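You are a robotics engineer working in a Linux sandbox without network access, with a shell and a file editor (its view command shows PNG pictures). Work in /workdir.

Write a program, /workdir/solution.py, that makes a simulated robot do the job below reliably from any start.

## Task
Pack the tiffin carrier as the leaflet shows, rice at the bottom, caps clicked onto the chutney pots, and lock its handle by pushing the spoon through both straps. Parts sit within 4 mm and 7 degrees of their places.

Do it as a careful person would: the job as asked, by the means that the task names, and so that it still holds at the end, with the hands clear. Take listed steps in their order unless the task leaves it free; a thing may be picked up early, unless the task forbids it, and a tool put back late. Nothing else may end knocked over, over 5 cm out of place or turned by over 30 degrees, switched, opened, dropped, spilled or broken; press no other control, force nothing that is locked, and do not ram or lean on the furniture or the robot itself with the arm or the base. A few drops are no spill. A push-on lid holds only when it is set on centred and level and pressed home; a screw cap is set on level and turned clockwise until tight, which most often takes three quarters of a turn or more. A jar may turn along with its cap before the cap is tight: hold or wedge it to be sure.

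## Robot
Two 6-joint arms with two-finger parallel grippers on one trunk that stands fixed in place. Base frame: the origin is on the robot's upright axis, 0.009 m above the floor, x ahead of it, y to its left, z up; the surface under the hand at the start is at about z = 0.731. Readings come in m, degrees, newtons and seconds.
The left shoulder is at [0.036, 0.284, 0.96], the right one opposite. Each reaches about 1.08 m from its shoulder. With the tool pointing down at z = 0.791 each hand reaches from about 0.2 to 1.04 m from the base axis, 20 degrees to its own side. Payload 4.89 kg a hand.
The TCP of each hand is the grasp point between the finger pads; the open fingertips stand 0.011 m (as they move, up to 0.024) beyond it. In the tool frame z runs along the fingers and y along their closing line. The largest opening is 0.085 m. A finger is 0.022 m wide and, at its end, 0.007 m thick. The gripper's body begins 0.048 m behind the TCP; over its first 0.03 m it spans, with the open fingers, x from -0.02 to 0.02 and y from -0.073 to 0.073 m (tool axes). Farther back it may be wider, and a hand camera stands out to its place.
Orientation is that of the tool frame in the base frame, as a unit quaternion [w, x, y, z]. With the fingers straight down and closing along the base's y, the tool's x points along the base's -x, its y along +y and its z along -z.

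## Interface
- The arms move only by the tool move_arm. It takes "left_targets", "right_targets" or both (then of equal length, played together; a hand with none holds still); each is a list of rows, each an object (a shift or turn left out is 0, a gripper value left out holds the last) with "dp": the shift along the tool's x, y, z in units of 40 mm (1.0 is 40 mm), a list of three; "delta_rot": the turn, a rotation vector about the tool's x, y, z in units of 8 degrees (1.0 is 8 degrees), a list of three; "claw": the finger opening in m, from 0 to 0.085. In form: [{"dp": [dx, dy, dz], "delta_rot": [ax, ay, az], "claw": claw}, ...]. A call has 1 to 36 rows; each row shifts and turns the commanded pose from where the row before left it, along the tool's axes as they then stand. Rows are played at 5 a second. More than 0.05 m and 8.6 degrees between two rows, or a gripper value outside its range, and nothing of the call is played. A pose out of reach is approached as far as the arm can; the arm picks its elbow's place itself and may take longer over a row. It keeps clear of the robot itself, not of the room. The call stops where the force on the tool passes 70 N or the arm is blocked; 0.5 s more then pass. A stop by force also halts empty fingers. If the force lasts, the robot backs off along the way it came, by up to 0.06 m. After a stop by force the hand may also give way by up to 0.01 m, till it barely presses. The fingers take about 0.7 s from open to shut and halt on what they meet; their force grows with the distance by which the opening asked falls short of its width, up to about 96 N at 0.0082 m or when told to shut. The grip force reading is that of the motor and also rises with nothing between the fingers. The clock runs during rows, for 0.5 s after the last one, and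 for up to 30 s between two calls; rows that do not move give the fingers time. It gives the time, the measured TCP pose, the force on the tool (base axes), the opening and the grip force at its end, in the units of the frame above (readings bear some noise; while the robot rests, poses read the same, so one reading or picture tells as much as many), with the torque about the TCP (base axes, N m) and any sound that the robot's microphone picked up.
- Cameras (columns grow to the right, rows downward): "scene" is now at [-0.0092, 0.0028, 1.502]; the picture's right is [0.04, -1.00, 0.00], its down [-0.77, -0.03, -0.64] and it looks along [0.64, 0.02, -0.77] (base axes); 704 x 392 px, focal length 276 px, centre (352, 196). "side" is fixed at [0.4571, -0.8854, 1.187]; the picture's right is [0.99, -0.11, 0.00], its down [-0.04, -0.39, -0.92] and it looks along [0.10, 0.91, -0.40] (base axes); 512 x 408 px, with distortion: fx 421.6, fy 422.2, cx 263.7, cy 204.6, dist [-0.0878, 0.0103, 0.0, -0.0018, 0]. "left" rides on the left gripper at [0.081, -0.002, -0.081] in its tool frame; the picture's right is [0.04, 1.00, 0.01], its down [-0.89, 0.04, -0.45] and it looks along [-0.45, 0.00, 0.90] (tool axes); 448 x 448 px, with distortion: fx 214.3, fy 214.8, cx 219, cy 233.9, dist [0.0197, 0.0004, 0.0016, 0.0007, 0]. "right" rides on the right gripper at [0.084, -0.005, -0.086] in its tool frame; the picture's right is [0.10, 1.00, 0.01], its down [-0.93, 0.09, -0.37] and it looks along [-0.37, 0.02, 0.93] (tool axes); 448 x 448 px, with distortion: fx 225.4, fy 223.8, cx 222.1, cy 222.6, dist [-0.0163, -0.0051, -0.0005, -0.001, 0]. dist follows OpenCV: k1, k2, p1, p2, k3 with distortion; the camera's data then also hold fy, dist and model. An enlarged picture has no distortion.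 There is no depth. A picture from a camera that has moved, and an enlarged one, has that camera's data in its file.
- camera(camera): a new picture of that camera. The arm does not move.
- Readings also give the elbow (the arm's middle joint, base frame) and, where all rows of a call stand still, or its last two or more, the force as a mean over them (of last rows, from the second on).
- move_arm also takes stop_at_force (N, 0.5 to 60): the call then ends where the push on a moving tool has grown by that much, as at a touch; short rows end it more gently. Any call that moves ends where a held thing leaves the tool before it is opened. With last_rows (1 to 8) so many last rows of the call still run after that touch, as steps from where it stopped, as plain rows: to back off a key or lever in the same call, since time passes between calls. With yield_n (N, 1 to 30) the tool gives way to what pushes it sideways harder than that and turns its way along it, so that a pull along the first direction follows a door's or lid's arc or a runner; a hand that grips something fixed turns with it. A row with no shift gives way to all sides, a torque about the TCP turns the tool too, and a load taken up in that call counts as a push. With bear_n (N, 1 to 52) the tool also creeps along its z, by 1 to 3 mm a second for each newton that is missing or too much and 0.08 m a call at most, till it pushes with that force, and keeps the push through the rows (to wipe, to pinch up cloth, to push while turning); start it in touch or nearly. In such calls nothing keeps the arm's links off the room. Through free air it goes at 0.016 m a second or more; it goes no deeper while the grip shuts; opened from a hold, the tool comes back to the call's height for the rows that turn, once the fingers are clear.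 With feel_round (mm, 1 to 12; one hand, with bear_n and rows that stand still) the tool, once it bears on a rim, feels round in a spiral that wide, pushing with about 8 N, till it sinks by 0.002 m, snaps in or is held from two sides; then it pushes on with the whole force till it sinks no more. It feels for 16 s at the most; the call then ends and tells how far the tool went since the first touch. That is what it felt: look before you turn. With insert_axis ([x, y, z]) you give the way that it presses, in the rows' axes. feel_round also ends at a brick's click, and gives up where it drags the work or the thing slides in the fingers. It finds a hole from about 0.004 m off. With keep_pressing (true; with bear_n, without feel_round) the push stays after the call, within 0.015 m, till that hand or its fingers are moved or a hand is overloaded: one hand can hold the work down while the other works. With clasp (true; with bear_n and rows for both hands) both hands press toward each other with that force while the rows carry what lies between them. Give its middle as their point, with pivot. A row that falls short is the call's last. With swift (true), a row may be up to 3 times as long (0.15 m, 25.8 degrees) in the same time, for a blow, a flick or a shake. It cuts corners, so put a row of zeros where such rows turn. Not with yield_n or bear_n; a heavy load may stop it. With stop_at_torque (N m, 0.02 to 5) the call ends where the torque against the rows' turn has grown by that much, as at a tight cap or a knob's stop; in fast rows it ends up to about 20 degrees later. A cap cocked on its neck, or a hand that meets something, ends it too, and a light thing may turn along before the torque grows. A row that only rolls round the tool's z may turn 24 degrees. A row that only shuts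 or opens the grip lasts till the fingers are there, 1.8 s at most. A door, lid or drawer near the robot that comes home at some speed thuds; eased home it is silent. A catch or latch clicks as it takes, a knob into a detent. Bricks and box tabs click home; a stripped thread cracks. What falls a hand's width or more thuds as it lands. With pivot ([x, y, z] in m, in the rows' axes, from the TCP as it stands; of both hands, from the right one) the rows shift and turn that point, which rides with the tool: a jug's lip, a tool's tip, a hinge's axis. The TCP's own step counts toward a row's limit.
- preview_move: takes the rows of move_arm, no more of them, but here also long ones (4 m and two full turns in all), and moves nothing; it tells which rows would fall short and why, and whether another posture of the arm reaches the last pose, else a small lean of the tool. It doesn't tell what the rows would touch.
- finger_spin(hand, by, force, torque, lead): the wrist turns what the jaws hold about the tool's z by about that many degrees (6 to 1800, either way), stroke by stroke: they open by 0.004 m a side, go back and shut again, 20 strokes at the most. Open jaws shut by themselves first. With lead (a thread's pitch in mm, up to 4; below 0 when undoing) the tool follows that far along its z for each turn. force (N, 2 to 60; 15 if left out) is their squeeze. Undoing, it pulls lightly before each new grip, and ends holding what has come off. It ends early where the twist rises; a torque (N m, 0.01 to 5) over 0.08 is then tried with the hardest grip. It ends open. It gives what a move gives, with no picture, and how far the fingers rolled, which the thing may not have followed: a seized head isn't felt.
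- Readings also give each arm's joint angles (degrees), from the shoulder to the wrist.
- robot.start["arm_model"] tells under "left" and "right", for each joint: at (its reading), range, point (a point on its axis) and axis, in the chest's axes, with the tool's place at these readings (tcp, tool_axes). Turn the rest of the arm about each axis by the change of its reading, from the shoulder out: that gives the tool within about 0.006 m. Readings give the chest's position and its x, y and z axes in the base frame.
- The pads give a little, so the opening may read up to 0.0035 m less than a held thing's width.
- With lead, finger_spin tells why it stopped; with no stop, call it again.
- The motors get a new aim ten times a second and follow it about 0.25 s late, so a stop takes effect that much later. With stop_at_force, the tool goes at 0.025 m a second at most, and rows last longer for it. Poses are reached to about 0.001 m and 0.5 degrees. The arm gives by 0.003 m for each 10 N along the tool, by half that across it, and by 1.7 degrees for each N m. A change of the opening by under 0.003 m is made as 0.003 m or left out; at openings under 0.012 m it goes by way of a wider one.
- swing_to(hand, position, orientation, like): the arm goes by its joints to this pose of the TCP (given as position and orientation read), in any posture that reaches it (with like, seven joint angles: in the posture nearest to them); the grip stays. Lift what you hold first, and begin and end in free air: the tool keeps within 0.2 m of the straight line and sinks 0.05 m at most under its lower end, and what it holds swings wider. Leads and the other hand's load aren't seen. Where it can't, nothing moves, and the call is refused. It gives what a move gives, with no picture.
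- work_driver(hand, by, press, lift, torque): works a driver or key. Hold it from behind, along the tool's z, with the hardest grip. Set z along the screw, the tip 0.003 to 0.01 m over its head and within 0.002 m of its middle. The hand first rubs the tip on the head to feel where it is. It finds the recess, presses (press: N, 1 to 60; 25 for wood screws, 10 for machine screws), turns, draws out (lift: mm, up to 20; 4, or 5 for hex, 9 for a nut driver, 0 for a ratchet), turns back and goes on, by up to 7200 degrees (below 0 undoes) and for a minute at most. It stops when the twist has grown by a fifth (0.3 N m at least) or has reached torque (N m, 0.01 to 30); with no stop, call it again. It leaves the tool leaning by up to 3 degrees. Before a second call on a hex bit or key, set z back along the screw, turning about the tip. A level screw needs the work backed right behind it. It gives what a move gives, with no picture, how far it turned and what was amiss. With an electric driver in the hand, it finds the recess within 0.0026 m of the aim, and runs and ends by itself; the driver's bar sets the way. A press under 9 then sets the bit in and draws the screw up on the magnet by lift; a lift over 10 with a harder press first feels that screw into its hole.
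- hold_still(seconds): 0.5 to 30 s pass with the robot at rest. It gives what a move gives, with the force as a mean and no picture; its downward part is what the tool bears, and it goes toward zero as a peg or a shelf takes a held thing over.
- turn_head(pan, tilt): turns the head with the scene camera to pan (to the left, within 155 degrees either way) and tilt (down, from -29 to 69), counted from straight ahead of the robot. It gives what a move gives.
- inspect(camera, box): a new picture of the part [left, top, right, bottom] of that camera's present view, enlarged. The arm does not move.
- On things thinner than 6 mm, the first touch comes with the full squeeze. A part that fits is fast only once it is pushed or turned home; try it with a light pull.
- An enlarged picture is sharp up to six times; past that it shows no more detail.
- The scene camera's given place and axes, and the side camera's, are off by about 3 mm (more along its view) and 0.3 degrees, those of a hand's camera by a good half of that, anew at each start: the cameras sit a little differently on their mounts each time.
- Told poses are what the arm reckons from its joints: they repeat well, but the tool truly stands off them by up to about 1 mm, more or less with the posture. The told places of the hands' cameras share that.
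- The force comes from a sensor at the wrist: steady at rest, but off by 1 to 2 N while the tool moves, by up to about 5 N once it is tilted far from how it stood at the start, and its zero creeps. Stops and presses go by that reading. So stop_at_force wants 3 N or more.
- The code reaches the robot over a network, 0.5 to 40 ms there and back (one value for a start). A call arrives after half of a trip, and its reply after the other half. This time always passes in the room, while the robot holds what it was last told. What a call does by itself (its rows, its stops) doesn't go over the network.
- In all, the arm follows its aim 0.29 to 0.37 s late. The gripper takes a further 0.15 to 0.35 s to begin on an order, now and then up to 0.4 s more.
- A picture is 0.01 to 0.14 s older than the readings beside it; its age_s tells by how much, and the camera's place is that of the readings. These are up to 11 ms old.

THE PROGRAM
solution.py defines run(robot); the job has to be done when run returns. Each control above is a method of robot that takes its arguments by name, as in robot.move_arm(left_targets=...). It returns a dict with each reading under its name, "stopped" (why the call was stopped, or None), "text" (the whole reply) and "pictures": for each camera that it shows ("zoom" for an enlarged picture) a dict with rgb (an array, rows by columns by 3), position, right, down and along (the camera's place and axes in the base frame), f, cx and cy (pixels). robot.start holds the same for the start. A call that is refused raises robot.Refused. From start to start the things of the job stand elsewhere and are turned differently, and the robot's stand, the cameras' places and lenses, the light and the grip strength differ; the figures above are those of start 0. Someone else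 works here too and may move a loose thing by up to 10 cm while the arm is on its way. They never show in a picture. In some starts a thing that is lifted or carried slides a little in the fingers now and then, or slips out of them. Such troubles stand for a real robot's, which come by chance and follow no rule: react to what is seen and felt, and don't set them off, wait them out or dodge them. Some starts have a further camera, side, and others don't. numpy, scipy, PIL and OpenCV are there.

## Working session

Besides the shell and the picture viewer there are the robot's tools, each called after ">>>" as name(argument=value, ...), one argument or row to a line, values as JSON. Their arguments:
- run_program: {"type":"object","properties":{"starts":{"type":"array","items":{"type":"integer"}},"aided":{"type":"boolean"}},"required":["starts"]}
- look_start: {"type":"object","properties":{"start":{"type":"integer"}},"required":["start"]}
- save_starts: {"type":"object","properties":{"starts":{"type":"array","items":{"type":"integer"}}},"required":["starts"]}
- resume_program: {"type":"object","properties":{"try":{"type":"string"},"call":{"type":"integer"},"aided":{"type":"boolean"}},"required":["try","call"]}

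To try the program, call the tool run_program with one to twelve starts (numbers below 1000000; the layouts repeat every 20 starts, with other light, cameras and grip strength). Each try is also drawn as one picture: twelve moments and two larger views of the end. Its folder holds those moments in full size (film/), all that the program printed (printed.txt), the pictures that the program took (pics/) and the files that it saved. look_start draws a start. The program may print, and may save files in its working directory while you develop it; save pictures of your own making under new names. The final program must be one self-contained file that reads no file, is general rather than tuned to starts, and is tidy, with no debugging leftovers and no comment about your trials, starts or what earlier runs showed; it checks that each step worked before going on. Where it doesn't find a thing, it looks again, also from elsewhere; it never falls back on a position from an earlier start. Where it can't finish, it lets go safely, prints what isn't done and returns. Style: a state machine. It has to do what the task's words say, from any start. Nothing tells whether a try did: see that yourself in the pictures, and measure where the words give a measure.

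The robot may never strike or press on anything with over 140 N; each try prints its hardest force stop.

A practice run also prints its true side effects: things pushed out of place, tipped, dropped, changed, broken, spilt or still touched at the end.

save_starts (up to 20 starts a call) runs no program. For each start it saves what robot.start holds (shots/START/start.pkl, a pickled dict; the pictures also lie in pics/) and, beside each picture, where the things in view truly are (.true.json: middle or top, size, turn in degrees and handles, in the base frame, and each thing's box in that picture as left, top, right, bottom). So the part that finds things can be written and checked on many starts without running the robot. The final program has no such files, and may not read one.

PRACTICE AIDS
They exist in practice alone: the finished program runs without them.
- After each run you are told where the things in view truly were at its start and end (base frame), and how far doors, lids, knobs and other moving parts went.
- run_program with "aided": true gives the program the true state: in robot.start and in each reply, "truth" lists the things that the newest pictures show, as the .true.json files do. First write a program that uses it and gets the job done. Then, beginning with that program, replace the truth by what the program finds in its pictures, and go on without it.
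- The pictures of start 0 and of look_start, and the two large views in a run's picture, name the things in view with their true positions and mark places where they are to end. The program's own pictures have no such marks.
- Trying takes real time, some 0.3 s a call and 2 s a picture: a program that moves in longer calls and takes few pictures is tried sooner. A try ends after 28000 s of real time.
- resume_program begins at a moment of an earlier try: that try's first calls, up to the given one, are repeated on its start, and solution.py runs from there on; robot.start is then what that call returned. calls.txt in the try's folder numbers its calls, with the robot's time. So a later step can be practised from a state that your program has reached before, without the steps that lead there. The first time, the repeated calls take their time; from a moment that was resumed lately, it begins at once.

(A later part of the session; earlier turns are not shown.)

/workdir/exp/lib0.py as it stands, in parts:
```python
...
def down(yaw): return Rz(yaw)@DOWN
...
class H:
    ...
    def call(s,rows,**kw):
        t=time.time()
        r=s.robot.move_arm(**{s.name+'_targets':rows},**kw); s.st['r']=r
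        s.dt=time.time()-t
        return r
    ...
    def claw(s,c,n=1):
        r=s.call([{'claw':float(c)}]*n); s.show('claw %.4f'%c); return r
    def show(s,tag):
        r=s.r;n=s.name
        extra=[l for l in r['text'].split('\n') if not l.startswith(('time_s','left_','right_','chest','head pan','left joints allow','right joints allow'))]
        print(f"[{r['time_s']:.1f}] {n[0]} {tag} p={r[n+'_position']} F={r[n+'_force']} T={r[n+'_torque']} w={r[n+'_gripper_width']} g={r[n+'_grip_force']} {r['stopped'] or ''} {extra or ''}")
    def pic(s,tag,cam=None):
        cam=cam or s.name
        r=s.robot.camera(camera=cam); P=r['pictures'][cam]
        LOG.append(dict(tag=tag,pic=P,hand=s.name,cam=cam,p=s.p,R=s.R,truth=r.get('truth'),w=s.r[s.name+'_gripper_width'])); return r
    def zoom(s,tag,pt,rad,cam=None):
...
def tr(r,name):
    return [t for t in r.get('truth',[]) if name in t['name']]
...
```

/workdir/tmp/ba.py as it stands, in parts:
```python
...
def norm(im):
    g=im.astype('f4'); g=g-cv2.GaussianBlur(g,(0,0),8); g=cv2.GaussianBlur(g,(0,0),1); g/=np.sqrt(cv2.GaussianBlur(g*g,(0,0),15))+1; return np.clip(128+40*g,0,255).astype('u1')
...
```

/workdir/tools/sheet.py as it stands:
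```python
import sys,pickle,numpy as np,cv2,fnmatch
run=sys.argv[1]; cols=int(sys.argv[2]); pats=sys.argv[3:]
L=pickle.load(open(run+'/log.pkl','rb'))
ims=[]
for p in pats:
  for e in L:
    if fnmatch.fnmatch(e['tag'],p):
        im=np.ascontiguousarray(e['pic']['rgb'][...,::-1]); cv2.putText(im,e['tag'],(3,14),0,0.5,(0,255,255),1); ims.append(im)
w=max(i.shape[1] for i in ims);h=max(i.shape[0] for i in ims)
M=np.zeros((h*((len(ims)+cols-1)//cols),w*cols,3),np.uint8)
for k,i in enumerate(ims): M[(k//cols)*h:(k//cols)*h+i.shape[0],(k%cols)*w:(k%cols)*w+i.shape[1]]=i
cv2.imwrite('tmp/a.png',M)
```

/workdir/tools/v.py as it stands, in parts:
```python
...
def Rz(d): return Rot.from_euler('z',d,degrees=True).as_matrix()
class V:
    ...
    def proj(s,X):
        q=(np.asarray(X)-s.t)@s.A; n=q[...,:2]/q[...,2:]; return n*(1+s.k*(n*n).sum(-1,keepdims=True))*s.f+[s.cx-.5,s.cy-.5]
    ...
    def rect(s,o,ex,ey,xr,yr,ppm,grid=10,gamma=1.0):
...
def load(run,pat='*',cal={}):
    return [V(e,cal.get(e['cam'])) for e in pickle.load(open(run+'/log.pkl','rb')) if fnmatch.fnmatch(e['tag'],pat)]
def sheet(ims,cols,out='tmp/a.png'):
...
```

View /workdir/tmp/a.png

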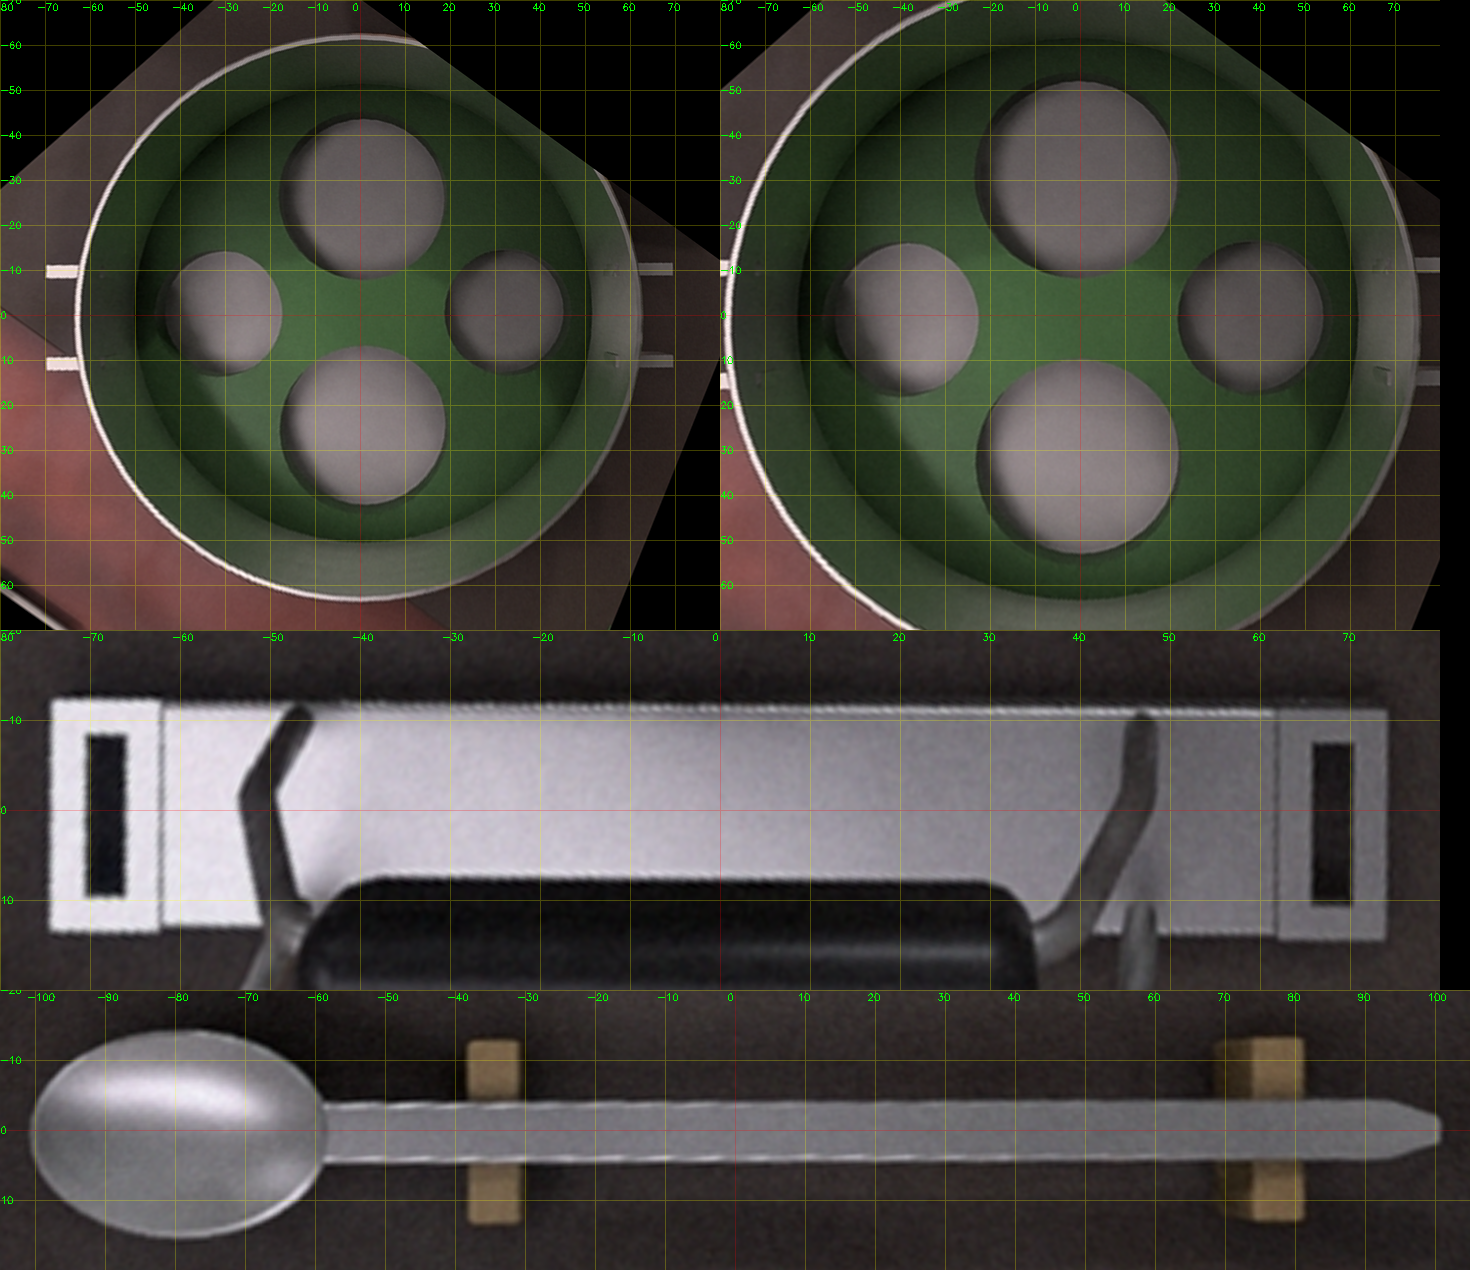

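```bash
cd /workdir; cat > tools/ef.py <<'EOF'
from v import *
def sample(img,uv):
    uv=uv.astype(np.float32); return cv2.remap(img,uv[...,0],uv[...,1],cv2.INTER_LINEAR,borderMode=cv2.BORDER_REPLICATE)
def fit(views,model,x0,sig,reaches=(4,2,1,0.6,0.6),verbose=True):
    x0=np.array(x0,float); x=x0.copy(); sig=np.array(sig,float)
    for v in views: v.sm=cv2.GaussianBlur(np.sqrt(v.rgb.astype('f4')+8)*16,(0,0),0.8)
    for reach in reaches:
        Js=[];rs=[];ws=[];tot=0
        for v in views:
            P,N,pol=model(x,v.t); uv=v.proj(P); T=v.proj(P+N*1e-4)-uv; T/=np.linalg.norm(T,axis=1,keepdims=True); n=np.c_[-T[:,1],T[:,0]]
            ppm=v.f[0]/((P-v.t)@v.A)[:,2]/1000; k=max(2,int(np.ceil(reach*ppm.mean()))); o=np.arange(-k-2,k+3)
            pr=sum(sample(v.sm,uv[:,None]+n[:,None]*o[None,:,None]+T[:,None]*a) for a in(-1,0,1))/3
            g=(pr[:,2:]-pr[:,:-2])/2; m=np.linalg.norm(g,axis=2)/1.73; lum=g.mean(2); m=np.where(pol[:,None]*lum>0,0,m)
            pk=(m[:,1:-1]>=m[:,:-2])&(m[:,1:-1]>m[:,2:]); sc=m[:,1:-1]*pk*np.exp(-.5*(o[2:-2]/k)**2); i=sc.argmax(1); ar=np.arange(len(i))
            a,b,c=m[ar,i],m[ar,i+1],m[ar,i+2]; d=o[2:-2][i]+np.clip(.5*(a-c)/(a-2*b+c-1e-9),-.5,.5)
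            ins=(uv>3).all(1)&(uv<np.array(v.rgb.shape[1::-1])-4).all(1); ok=ins&(sc.max(1)>1.5); tot+=ins.sum()
            J=np.stack([((v.proj(model(x+np.eye(len(x))[j]*sig[j]*1e-3,v.t)[0])-uv)*n).sum(1)*1e3 for j in range(len(x))],1)
            Js.append((J/ppm[:,None])[ok]); rs.append((d/ppm)[ok]); ws.append(np.minimum(b,6)[ok]/6)
        J=np.vstack(Js);r=np.concatenate(rs);w0=np.concatenate(ws); dx=np.zeros(len(x))
        for s in np.geomspace(reach,max(reach/6,.15),8):
            w=w0/(1+((r-J@dx)/s)**2)**2/0.3**2; Hh=J.T@(J*w[:,None])+np.eye(len(x)); dx=np.linalg.solve(Hh,J.T@(w*r)-(x-x0)/sig)
        x=x+dx*sig; e=r-J@dx
    if verbose: print('fit',x.round(5),'inl %.2f rms %.3f'%((abs(e)<.4).sum()/tot,e[abs(e)<.4].std()))
    return x
def ring(c,r,n=90,pol=1,a0=0,a1=360):
    a=np.radians(np.linspace(a0,a1,n,endpoint=False)); e=np.c_[np.cos(a),np.sin(a),0*a]
    return np.array(c)+r*e,np.c_[-e[:,1],e[:,0],0*a],np.full(n,pol)
def seg(a,b,n=10,pol=1):
    a=np.array(a,float);b=np.array(b,float);t=(np.arange(n)[:,None]+.5)/n
    return a+(b-a)*t,np.tile((b-a)/np.linalg.norm(b-a),(n,1)),np.full(n,pol)
def join(*ps): return tuple(np.concatenate(z) for z in zip(*ps))
def place(m,R,t): return m[0]@R.T+t,m[1]@R.T,m[2]
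def draw(v,m,k=1.5):
    im=cv2.resize(np.ascontiguousarray(v.rgb[...,::-1]),None,fx=k,fy=k,interpolation=cv2.INTER_CUBIC)
    for u in (v.proj(m[0])+.5)*k-.5: cv2.circle(im,(int(round(u[0])),int(round(u[1]))),1,(0,255,0),-1)
    return im
EOF
cat > tmp/m.py <<'EOF'
import sys; sys.path.insert(0,'tools')
from ef import *
cal=pickle.load(open('tmp/cal0.pkl','rb'))
def disc(x,eye):
    r=x[3];w=x[5]
    h=join(ring([0,0,0],r,50,1,10,170),seg([r+.001,-w,0],[r+.004,-w,0],4),seg([r+.004,w,0],[r+.001,w,0],4))
    return place(join(h,place(h,Rz(180),0)),Rz(x[4]),x[:3])
for hand in('left','right'):
    x=fit(load('runs/004_start0',f'fr_{hand}_*base',cal),disc,[.696,.032,.744,.062,88,.008],[.01]*4+[5,.001])
    fit(load('runs/004_start0',f'cal_{hand}*',cal),lambda x,e:join(ring(x[:3],x[3]),ring(x[:3],x[3]-x[4],pol=-1)),[.543,.198,.789,.0635,.0012],[.01]*4+[.001])
def chocks(x,eye):
    r0,r1,w=x[4:7]; h=join(seg([r1,-w,0],[r1,w,0]),seg([r1,w,0],[r0,w,0],4),seg([r0,w,0],[r0,-w,0]),seg([r0,-w,0],[r1,-w,0],4))
    return place(join(*[place(h,Rz(45+90*k),0) for k in range(4)]),Rz(x[3]),x[:3])
for hand in('left','right'):
    fit(load('runs/004_start0',f'fr_{hand}_*base',cal),chocks,[x[0],x[1],.748,x[4],.063,.071,.009],[.01]*3+[5]+[.002]*3,(1.5,1,.6,.6))
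R=Rz(x[4]); ims=[]
for v,sg in [(load('runs/003_start0','c_strap',cal)[0],-1),(load('runs/003_start0','b_strap',cal)[0],-1)]:
    ims.append(v.rect(x[:3]+sg*R[:,0]*0.0688,R[:,1],[0,0,-1],(-12,12),(-185,-145),16,grid=2))
for t in ('fr_left_0_a','fr_right_0_a'):
    ims.append(load('runs/004_start0',t,cal)[0].rect(x[:3]+R[:,0]*0.0664,R[:,1],[0,0,-1],(-12,12),(-185,-145),16,grid=2))
v=load('runs/004_start0','leaf1',cal)[0]
ims.append(cv2.resize(v.rgb[200:300,0:340,::-1],None,fx=4,fy=4,interpolation=cv2.INTER_CUBIC))
sheet(ims,4)
EOF
python3 tmp/m.py
```

```text
fit [ 0.6961  0.0314  0.7456  0.0615 92.1652  0.0081] inl 0.90 rms 0.187
fit [0.5438 0.1986 0.7887 0.0634 0.0012] inl 0.93 rms 0.163
fit [ 0.6952  0.0313  0.7451  0.0617 92.0212  0.0082] inl 0.98 rms 0.135
fit [0.5431 0.1982 0.7888 0.0635 0.0013] inl 0.93 rms 0.150
fit [ 0.6964  0.0316  0.7474 92.2872  0.0639  0.072   0.0094] inl 0.78 rms 0.093
fit [ 0.6953  0.0313  0.7475 92.1973  0.064   0.0721  0.0095] inl 0.99 rms 0.152
```

View /workdir/tmp/a.png

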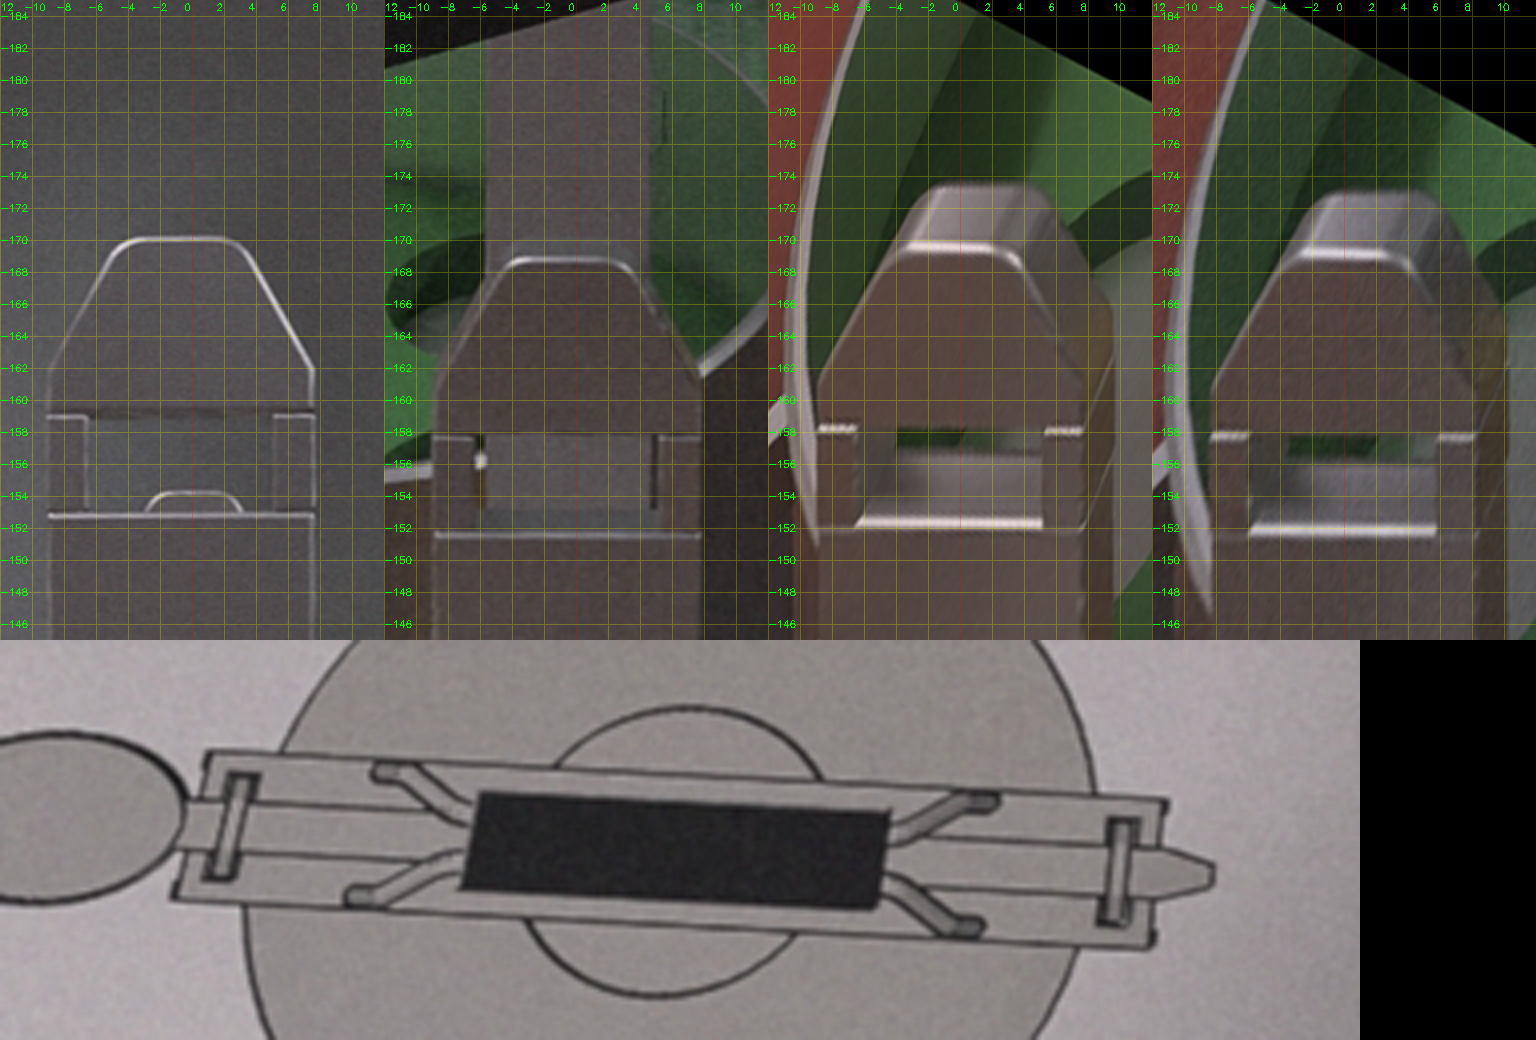

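```bash
cd /workdir
cat > exp/lib1.py <<'EOF'
def tip(w): return np.sqrt(.0575**2-(w/2-.0057)**2)-.033
class H2(H):
    cp=None
    def sync(s): s.cp,s.cR=s.p,s.R
    def go(s,p=None,R=None,v=0.04,w=8,claw=None,still=2,tag='',**kw):
        if s.cp is None: s.sync()
        p=s.cp if p is None else np.array(p,float); R=s.cR if R is None else R
        rows=s.rows(p,R,s.cp,s.cR,v,w,claw)+[{}]*still
        for i in range(0,len(rows),36):
            r=s.call(rows[i:i+36],**kw)
            if r['stopped']: break
        s.show('go %s err %s %.2f'%(tag,np.round((s.p-p)*1000,1),Rot.from_matrix(R.T@s.R).magnitude()*57.3))
        s.cp,s.cR=p,R
        if r['stopped']: s.cp=s.p
        return r
    def by(s,d,**k):
        if s.cp is None: s.sync()
        return s.go(s.cp+d,**k)
    def z(s,z,**k):
        if s.cp is None: s.sync()
        return s.go([s.cp[0],s.cp[1],z],**k)
    def rest(s,n=3): r=s.call([{}]*n); s.show('rest'); return r
    def T(s,name):
        r=s.robot.camera(camera='scene')
        print('   TRUTH',[(t['centre'],t['yaw'],t['tilt'],t['foot_top_z']) for t in tr(r,name)])
def setup(robot):
    st={'r':robot.start}
    if 'left_position' not in robot.start: st['r']=robot.hold_still(seconds=0.5)
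    return H2(robot,'left',st),H2(robot,'right',st)
FY=92.1
FC={'left':np.array([.6961,.0315,.7452]),'right':np.array([.6953,.0313,.7451])}
def u(a): return Rz(a)[:,0]
EOF
cat > exp/e3.py <<'EOF'
def tin(h,c,yaw,a,tool,depth,level,name):
    # a: grip azimuth, tool: tool yaw
    c=np.array(c); g=c+u(a)*.0628; zg=c[2]-depth+tip(0)
    h.go([g[0],g[1],1.0],down(tool),claw=0.014)
    h.z(zg+0.03); h.z(zg,v=0.005,stop_at_force=4)
    h.claw(0.0); h.rest()
    h.by([0,0,0.01],v=0.003); h.T(name); h.pic(name+'_held0')
    h.z(.93+.047-depth+tip(0),v=0.02); h.T(name)
    d=(FY-yaw+90)%180-90
    t=FC[h.name]+u(a+d)*.0628
    h.go([t[0],t[1],h.cp[2]],down(tool+d),v=0.02,w=5); h.T(name); h.pic(name+'_over')
    h.zoom(name+'_overz',FC[h.name]+[0,0,.23],0.09)
    h.zoom(name+'_scene',FC[h.name]+[0,0,.2],0.06,cam='scene')
    h.zoom(name+'_side',FC[h.name]+[0,0,.2],0.06,cam='side')
    zs=.7451+.047*(level+1)-depth+tip(0)
    h.z(zs+0.005,v=0.005,stop_at_force=6); h.T(name)
    h.z(zs-0.008,v=0.001,stop_at_force=8); h.rest(); h.T(name)
    h.claw(0.014); h.rest(); h.T(name)
    h.z(1.0); h.T(name); h.zoom(name+'_done',FC[h.name]+[0,0,.05],0.09)
def main(robot,L,R):
    tin(L,[.5438,.1986,.7888],90,180,-90,.012,0,'rice')
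    L.go([.55,.35,1.0],down(0))
    tin(R,[.547,-.185,.7888],28,118,28,.02,1,'quart')
    R.go([.55,-.35,1.0],down(0))
EOF
cat exp/lib0.py exp/lib1.py exp/e3.py > solution.py
```

```text
(no output)
```

>>> run_program(
  starts=[0],
  aided=true,
)

```text
start 0: the program ran to its end; ended at 77 s after 61 calls; force stops 0; side effects: none; picture: runs/005_start0/film.png
truly, at the start (base frame, m): lemon rice tin middle [0.543, 0.198, 0.765], turned 90.0 degrees; quartered tiffin tin middle [0.547, -0.185, 0.765], turned 28.0 degrees; green lined tiffin tin middle [0.72, 0.209, 0.765], turned 128.0 degrees; small idli middle [0.508, -0.338, 0.753], turned -135.0 degrees; small idli middle [0.495, 0.426, 0.742], turned -145.0 degrees; small idli middle [0.628, 0.367, 0.753], turned -174.0 degrees; small idli middle [0.798, 0.386, 0.742], turned 47.0 degrees; chutney pot middle [0.68, 0.393, 0.756], turned 78.0 degrees; laddu middle [0.62, 0.148, 0.758], turned 24.0 degrees; chutney pot middle [0.681, -0.281, 0.756], turned -163.0 degrees; laddu middle [0.646, -0.071, 0.758], turned -7.0 degrees; tiffin lid middle [0.711, -0.173, 0.751], turned -32.0 degrees; tiffin carrier handle middle [0.578, 0.012, 0.77], turned -68.0 degrees; long locking spoon middle [0.511, 0.021, 0.755], turned -88.0 degrees; blue pot cap middle [0.616, -0.292, 0.748], turned 21.0 degrees; blue pot cap middle [0.802, -0.325, 0.744], turned -16.0 degrees
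truly, at the end (base frame, m): lemon rice tin middle [0.694, 0.03, 0.769], turned 92.0 degrees; quartered tiffin tin middle [0.694, 0.031, 0.812], turned 92.0 degrees; green lined tiffin tin middle [0.72, 0.209, 0.765], turned 128.0 degrees; small idli middle [0.508, -0.338, 0.753], turned -135.0 degrees; small idli middle [0.495, 0.426, 0.742], turned -145.0 degrees; small idli middle [0.628, 0.367, 0.753], turned -174.0 degrees; small idli middle [0.798, 0.386, 0.742], turned 47.0 degrees; chutney pot middle [0.68, 0.393, 0.756], turned 78.0 degrees; laddu middle [0.62, 0.148, 0.758], turned 24.0 degrees; chutney pot middle [0.681, -0.281, 0.756], turned -163.0 degrees; laddu middle [0.646, -0.071, 0.758], turned -7.0 degrees; tiffin lid middle [0.711, -0.173, 0.751], turned -32.0 degrees; tiffin carrier handle middle [0.578, 0.012, 0.77], turned -68.0 degrees; long locking spoon middle [0.511, 0.021, 0.755], turned -88.0 degrees; blue pot cap middle [0.616, -0.292, 0.748], turned 21.0 degrees; blue pot cap middle [0.802, -0.325, 0.744], turned -16.0 degrees
6, 0.792])]
[36.2] l go  err [ 0.2 -0.2  0. ] 0.36 p=[0.6332, 0.0287, 1.0] F=[0.0, 0.4, -0.6] T=[-0.05, -0.01, -0.02] w=0.0139 g=0.0  
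   TRUTH [([0.694, 0.03, 0.769], 92.0, 0, [0.746, 0.792])]
[39.5] l go  err [ 0.8  0.5 -0.4] 0.23 p=[0.5508, 0.3505, 0.9996] F=[0.4, -0.1, 0.1] T=[0.02, 0.04, -0.01] w=0.0139 g=0.0  
[41.7] r go  err [-0.2 -0.1  0. ] 0.26 p=[0.5173, -0.1297, 1.0] F=[0.1, -0.3, 0.6] T=[0.08, 0.0, 0.0] w=0.0145 g=0.0  
[43.8] r go  err [ 0.2 -0.1 -0.1] 0.16 p=[0.5177, -0.1297, 0.8229] F=[-0.5, 0.3, 1.2] T=[-0.04, -0.09, -0.02] w=0.0145 g=0.1  
[46.2] r go  err [-0.2 -0.1 -0.4] 0.16 p=[0.5173, -0.1297, 0.7926] F=[0.2, 0.0, 0.2] T=[0.03, 0.02, -0.02] w=0.0145 g=0.1  
[47.6] r claw 0.0000 p=[0.5172, -0.1297, 0.7926] F=[-0.5, -0.3, 0.3] T=[0.07, -0.04, -0.04] w=0.0035 g=91.0  
[48.8] r rest p=[0.5172, -0.1297, 0.7926] F=[0.1, -0.1, 0.2] T=[0.08, -0.03, -0.01] w=0.0035 g=91.5  
[50.7] r go  err [-0.5 -0.  -0.3] 0.23 p=[0.517, -0.1296, 0.8027] F=[-0.3, -0.4, -0.9] T=[0.12, -0.02, -0.03] w=0.0035 g=91.3  
   TRUTH [([0.546, -0.184, 0.775], 28.0, 0, [0.752, 0.799])]
[53.5] r go  err [ 0.1 -0.1 -0.1] 0.23 p=[0.5176, -0.1297, 0.9811] F=[-0.2, 0.5, -1.3] T=[-0.01, -0.03, -0.01] w=0.0035 g=91.7  
   TRUTH [([0.547, -0.184, 0.954], 28.0, 0, [0.93, 0.977])]
[57.2] r go  err [-0.3 -0.3 -0.2] 0.22 p=[0.6322, 0.0287, 0.981] F=[-0.3, -0.9, -0.7] T=[0.16, 0.01, -0.03] w=0.0035 g=91.6  
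   TRUTH [([0.694, 0.031, 0.954], 92.0, 0, [0.93, 0.977])]
[63.8] r go  err [-0.4  0.   0.4] 0.22 p=[0.6321, 0.029, 0.8487] F=[0.0, 0.1, -0.2] T=[0.01, 0.04, -0.01] w=0.0035 g=91.5  
   TRUTH [([0.694, 0.031, 0.821], 92.0, 0, [0.798, 0.845])]
[67.6] r go  err [-0.5 -0.2  3.8] 0.19 p=[0.632, 0.0288, 0.8391] F=[-1.1, -1.5, 7.0] T=[0.15, 0.06, -0.02] w=0.0035 g=91.4  
[68.9] r rest p=[0.6321, 0.0288, 0.8391] F=[-1.2, -1.2, 6.7] T=[0.14, 0.04, 0.0] w=0.0035 g=91.3  
   TRUTH [([0.694, 0.031, 0.812], 92.0, 0, [0.789, 0.835])]
[70.5] r claw 0.0140 p=[0.632, 0.0288, 0.8391] F=[-0.1, -0.2, 0.6] T=[0.04, 0.0, 0.0] w=0.0139 g=0.2  
[71.8] r rest p=[0.632, 0.0288, 0.8392] F=[-0.1, 0.1, 0.7] T=[0.01, -0.02, 0.0] w=0.0139 g=0.2  
   TRUTH [([0.694, 0.031, 0.812], 92.0, 0, [0.789, 0.835])]
[73.8] r go  err [-0.6 -0.4  0.3] 0.22 p=[0.6319, 0.0286, 1.0003] F=[-0.3, 0.2, 0.6] T=[-0.01, -0.05, -0.02] w=0.0139 g=0.1  
   TRUTH [([0.694, 0.031, 0.812], 92.0, 0, [0.789, 0.835])]
[77.3] r go  err [-0.1 -0.2  0.3] 0.23 p=[0.5499, -0.3502, 1.0003] F=[0.3, 0.3, 0.6] T=[-0.01, 0.03, 0.0] w=0.0139 g=0.0
```

```bash
cd /workdir; head -24 runs/005_start0/printed.txt; python3 tools/sheet.py runs/005_start0 3 rice_over rice_overz rice_side quart_overz quart_done quart_scene
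```

```text
[3.5] l go  err [ 0.6 -0.7  0.7] 0.30 p=[0.4816, 0.1979, 1.0007] F=[0.2, 0.3, 0.3] T=[-0.04, 0.03, -0.01] w=0.0145 g=0.5  
[5.5] l go  err [ 0.5 -0.2  0.3] 0.30 p=[0.4815, 0.1984, 0.8313] F=[0.7, 0.3, -0.1] T=[-0.02, 0.1, -0.01] w=0.0139 g=0.0  
[7.9] l go  err [ 0.6 -0.4  0.4] 0.30 p=[0.4816, 0.1982, 0.8014] F=[0.3, 0.1, 0.2] T=[0.0, 0.03, -0.01] w=0.0139 g=0.5  
[9.3] l claw 0.0000 p=[0.4817, 0.1982, 0.8015] F=[0.9, 0.1, 0.3] T=[0.03, 0.02, 0.07] w=0.0035 g=91.9  
[10.6] l rest p=[0.4817, 0.1982, 0.8015] F=[0.8, 0.0, 0.5] T=[0.13, 0.01, 0.07] w=0.0035 g=91.4  
[12.4] l go  err [-0.3 -0.2  0.8] 0.34 p=[0.4807, 0.1984, 0.8118] F=[0.3, 0.4, -2.9] T=[-0.06, 0.23, -0.01] w=0.0035 g=92.2  
   TRUTH [([0.542, 0.198, 0.775], 89.0, 0, [0.752, 0.799])]
[15.3] l go  err [-0.3  0.3  0.2] 0.34 p=[0.4807, 0.1989, 0.9894] F=[0.2, 0.2, -3.3] T=[-0.02, 0.21, 0.0] w=0.0035 g=92.0  
   TRUTH [([0.542, 0.198, 0.953], 89.0, 0, [0.929, 0.977])]
[18.8] l go  err [-0.2 -0.2  0.2] 0.41 p=[0.6331, 0.029, 0.9894] F=[-0.1, 0.3, -2.9] T=[-0.05, 0.17, -0.01] w=0.0035 g=91.7  
   TRUTH [([0.694, 0.03, 0.953], 92.0, 1, [0.928, 0.977])]
[27.8] l go  err [-0.4  0.1  0.6] 0.41 p=[0.6329, 0.0293, 0.8099] F=[0.3, 0.0, -2.7] T=[0.0, 0.21, 0.0] w=0.0035 g=91.9  
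   TRUTH [([0.694, 0.031, 0.773], 91.0, 1, [0.748, 0.798])]
[30.5] l go  err [-0.3 -0.3  8.8] 0.36 p=[0.633, 0.0289, 0.8051] F=[0.2, 0.3, -1.8] T=[-0.05, 0.08, 0.0] w=0.0035 g=92.5 stopped in row 10 (left hand): the force on the tool changed by as much as was asked; the commanded pose now lies on the row's line, as far along as the tool got ["stopped in row 10 (left hand): the force on the tool changed by as much as was asked; the commanded pose now lies on the row's line, as far along as the tool got"]
[31.7] l rest p=[0.6331, 0.0288, 0.8052] F=[0.1, 0.1, -2.5] T=[-0.01, 0.12, 0.0] w=0.0035 g=91.7  
   TRUTH [([0.694, 0.03, 0.769], 92.0, 0, [0.746, 0.793])]
[33.0] l claw 0.0140 p=[0.6331, 0.0288, 0.8053] F=[0.3, 0.3, -0.1] T=[-0.04, 0.04, -0.01] w=0.0139 g=0.2  
[34.2] l rest p=[0.6331, 0.0288, 0.8052] F=[0.4, 0.0, -0.1] T=[-0.01, 0.05, -0.01] w=0.0139 g=0.4  
   TRUTH [([0.694, 0.03, 0.769], 92.0, 0, [0.746, 0.792])]
[36.2] l go  err [ 0.2 -0.2  0. ] 0.36 p=[0.6332, 0.0287, 1.0] F=[0.0, 0.4, -0.6] T=[-0.05, -0.01, -0.02] w=0.0139 g=0.0  
   TRUTH [([0.694, 0.03, 0.769], 92.0, 0, [0.746, 0.792])]
[39.5] l go  err [ 0.8  0.5 -0.4] 0.23 p=[0.5508, 0.3505, 0.9996] F=[0.4, -0.1, 0.1] T=[0.02, 0.04, -0.01] w=0.0139 g=0.0  
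[41.7] r go  err [-0.2 -0.1  0. ] 0.26 p=[0.5173, -0.1297, 1.0] F=[0.1, -0.3, 0.6] T=[0.08, 0.0, 0.0] w=0.0145 g=0.0  
[43.8] r go  err [ 0.2 -0.1 -0.1] 0.16 p=[0.5177, -0.1297, 0.8229] F=[-0.5, 0.3, 1.2] T=[-0.04, -0.09, -0.02] w=0.0145 g=0.1  
```

View /workdir/tmp/a.png

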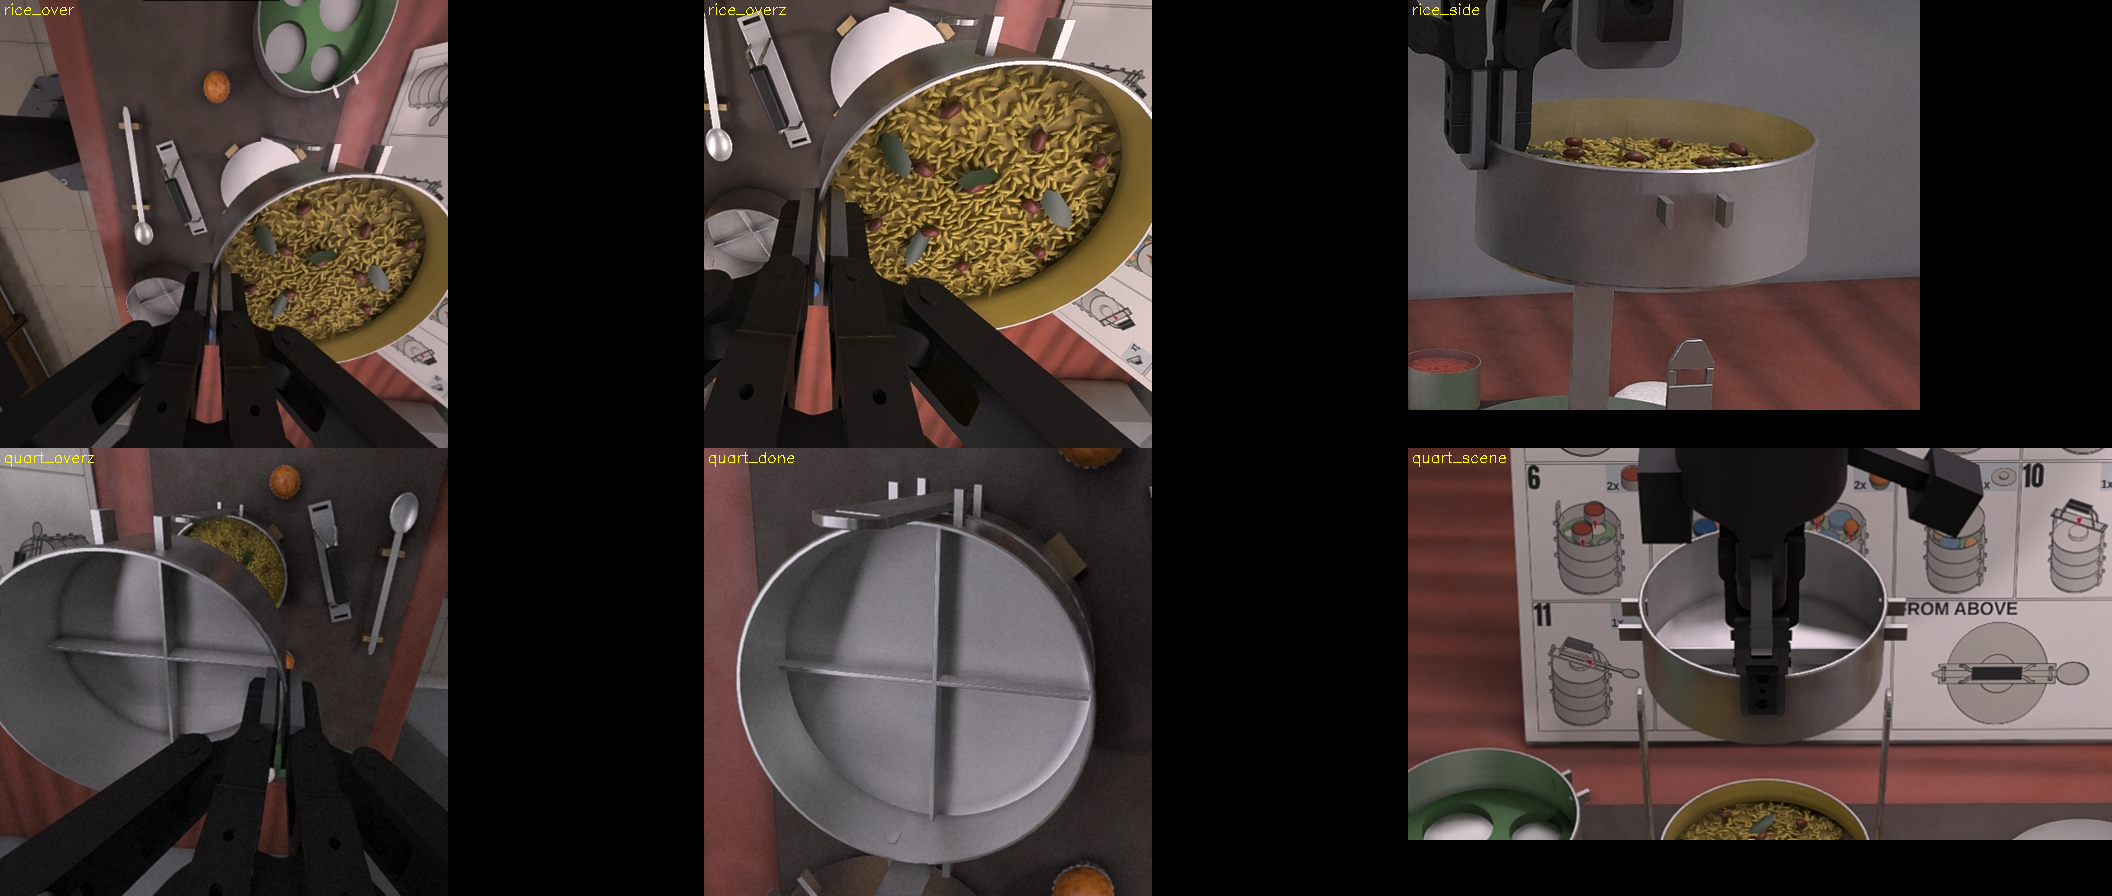

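```bash
cd /workdir; cat > tmp/m.py <<'EOF'
import sys; sys.path.insert(0,'tools')
from ef import *
cal=pickle.load(open('tmp/cal0.pkl','rb'))
def g(t,r='003'): return load(f'runs/{r}_start0',t,cal)[0]
v=g('grip1','004'); p,R=v.e['other']; ims=[v.rect(p,R[:,0],R[:,2],(-100,110),(-160,-40),3,gamma=.5)]
v=g('rice_side','005'); ims.append(v.rect([.694,.030-.074,.9765],[1,0,0],[0,0,-1],(-30,40),(-10,60),6))
# lid
def lid(x,e): return join(ring([x[0],x[1],x[2]],x[3]),ring([x[0],x[1],x[4]],x[5],40,0))
vs=[g('b_lid'),g('d_lid')]; x=fit(vs,lid,[.711,-.173,.747,.0635,.760,.022],[.01]*6)
def gr(x,e):
    h=join(ring([0,x[4],x[8]],x[5],40,0),ring([x[6],0,x[8]],x[7],30,0))
    return place(join(ring([0,0,0],.06345),h,place(h,Rz(180),0)),Rz(x[3]),x[:3])
v=g('g_green'); ims.append(v.rect([.72,.209,.7888-.033],Rz(128)[:,0],-Rz(128)[:,1],(-65,65),(-65,65),3.5))
v=g('quart_done','005'); x=fit([v],lambda x,e:join(ring(x[:3],.06345),ring(x[:3],.0622,pol=-1)),[.694,.031,.835],[.01]*3)
v2=g('quart_overz','005'); x=fit([v2],lambda x,e:join(ring(x[:3],.06345),ring(x[:3],.0622,pol=-1)),[.694,.031,.977],[.01]*3)
ims.append(v2.rect(x,Rz(2)[:,0],[0,0,-1],(-65,65),(0,55),5))
ims.append(v2.rect(x+Rz(2)[:,0]*.0093,Rz(-88)[:,0],[0,0,-1],(50,85),(-5,30),8,grid=5))
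v=g('c_laddu'); c=np.array([.646,-.071,.742]); d=c-v.t; d[2]=0; d/=np.linalg.norm(d); print('elev',np.degrees(np.arctan2(v.t[2]-.758,np.linalg.norm((c-v.t)[:2]))))
ims.append(v.rect(c,[d[1],-d[0],0],[0,0,-1],(-22,22),(-40,10),6,grid=5))
v=g('c_handle'); ims.append(v.rect(np.array([.578,.012,.742])+Rz(-68)[:,0]*.031,Rz(22)[:,0],[0,0,-1],(-22,22),(-62,10),5,grid=5,gamma=.6))
sheet(ims,3)
EOF
python3 tmp/m.py
```

```text
fit [ 0.7113 -0.173   0.7469  0.0643  0.7584  0.0235] inl 0.95 rms 0.105
fit [0.6936 0.0312 0.8356] inl 0.69 rms 0.100
fit [0.6944 0.0314 0.9765] inl 0.43 rms 0.153
elev 28.436021588261458
```

View /workdir/tmp/a.png

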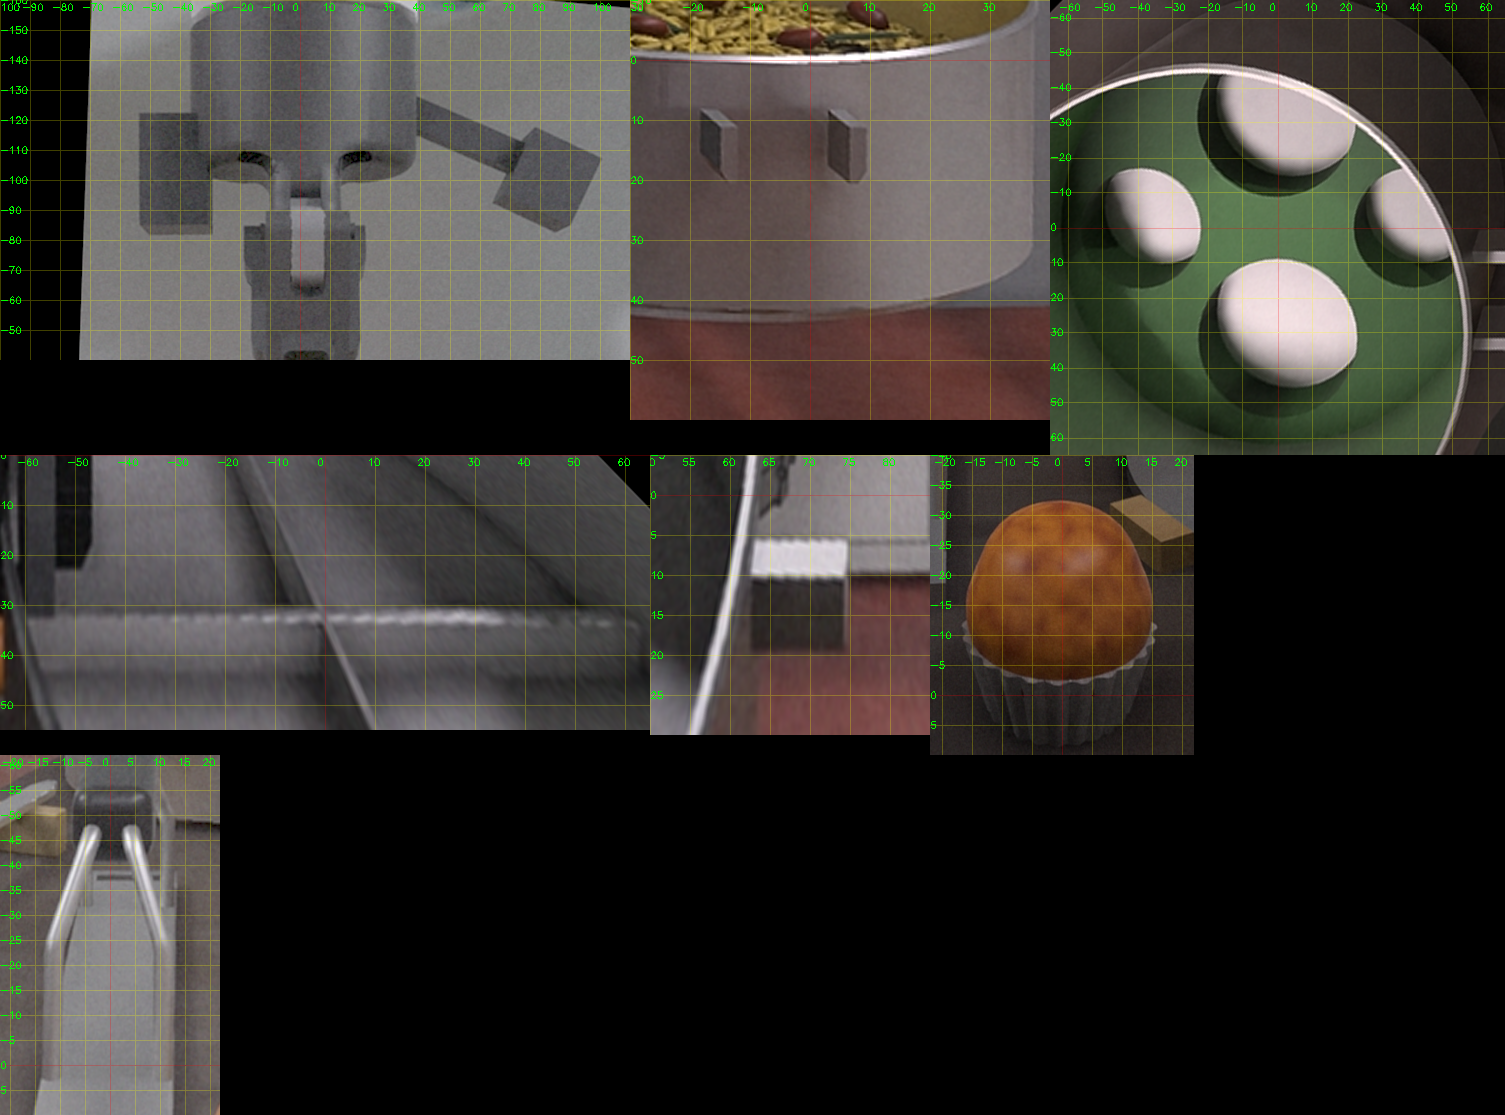

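```bash
cd /workdir
cat > exp/e4.py <<'EOF'
def main(robot,L,R):
    h=L
    c=np.array([.4955,.426,.731])
    h.go([c[0],c[1],.85],down(0),claw=.06)
    h.zoom('i0',c+[0,0,.01],.035)
    h.z(c[2]+.006+tip(.046),v=.01)
    h.zoom('i1',c+[0,0,.01],.045)
    for w in (.047,.046,.0455,.045,.044):
        h.claw(w); h.rest(); h.zoom('i_%g'%w,c+[0,0,.01],.045); h.claw(.052)
    h.z(.9)
    h=R
    c=np.array([.646,-.071,.742])
    h.go([c[0],c[1],1.0],down(45),claw=.045)
    h.z(.87); h.zoom('l0',c+[0,0,.016],.03)
    h.z(c[2]+.009+tip(.032),v=.005,stop_at_force=4)
    for w in (.033,.032,.0315,.031,.030):
        h.claw(w); h.rest(); h.zoom('l_%g'%w,c+[0,0,.016],.04); h.claw(.04)
    h.z(1.0)
EOF
sed -i "s/{r\['stopped'\] or ''} {extra or ''}/{[e[:150] for e in extra] or ''}/" exp/lib0.py
cat exp/lib0.py exp/lib1.py exp/e4.py > solution.py
```

```text
(no output)
```

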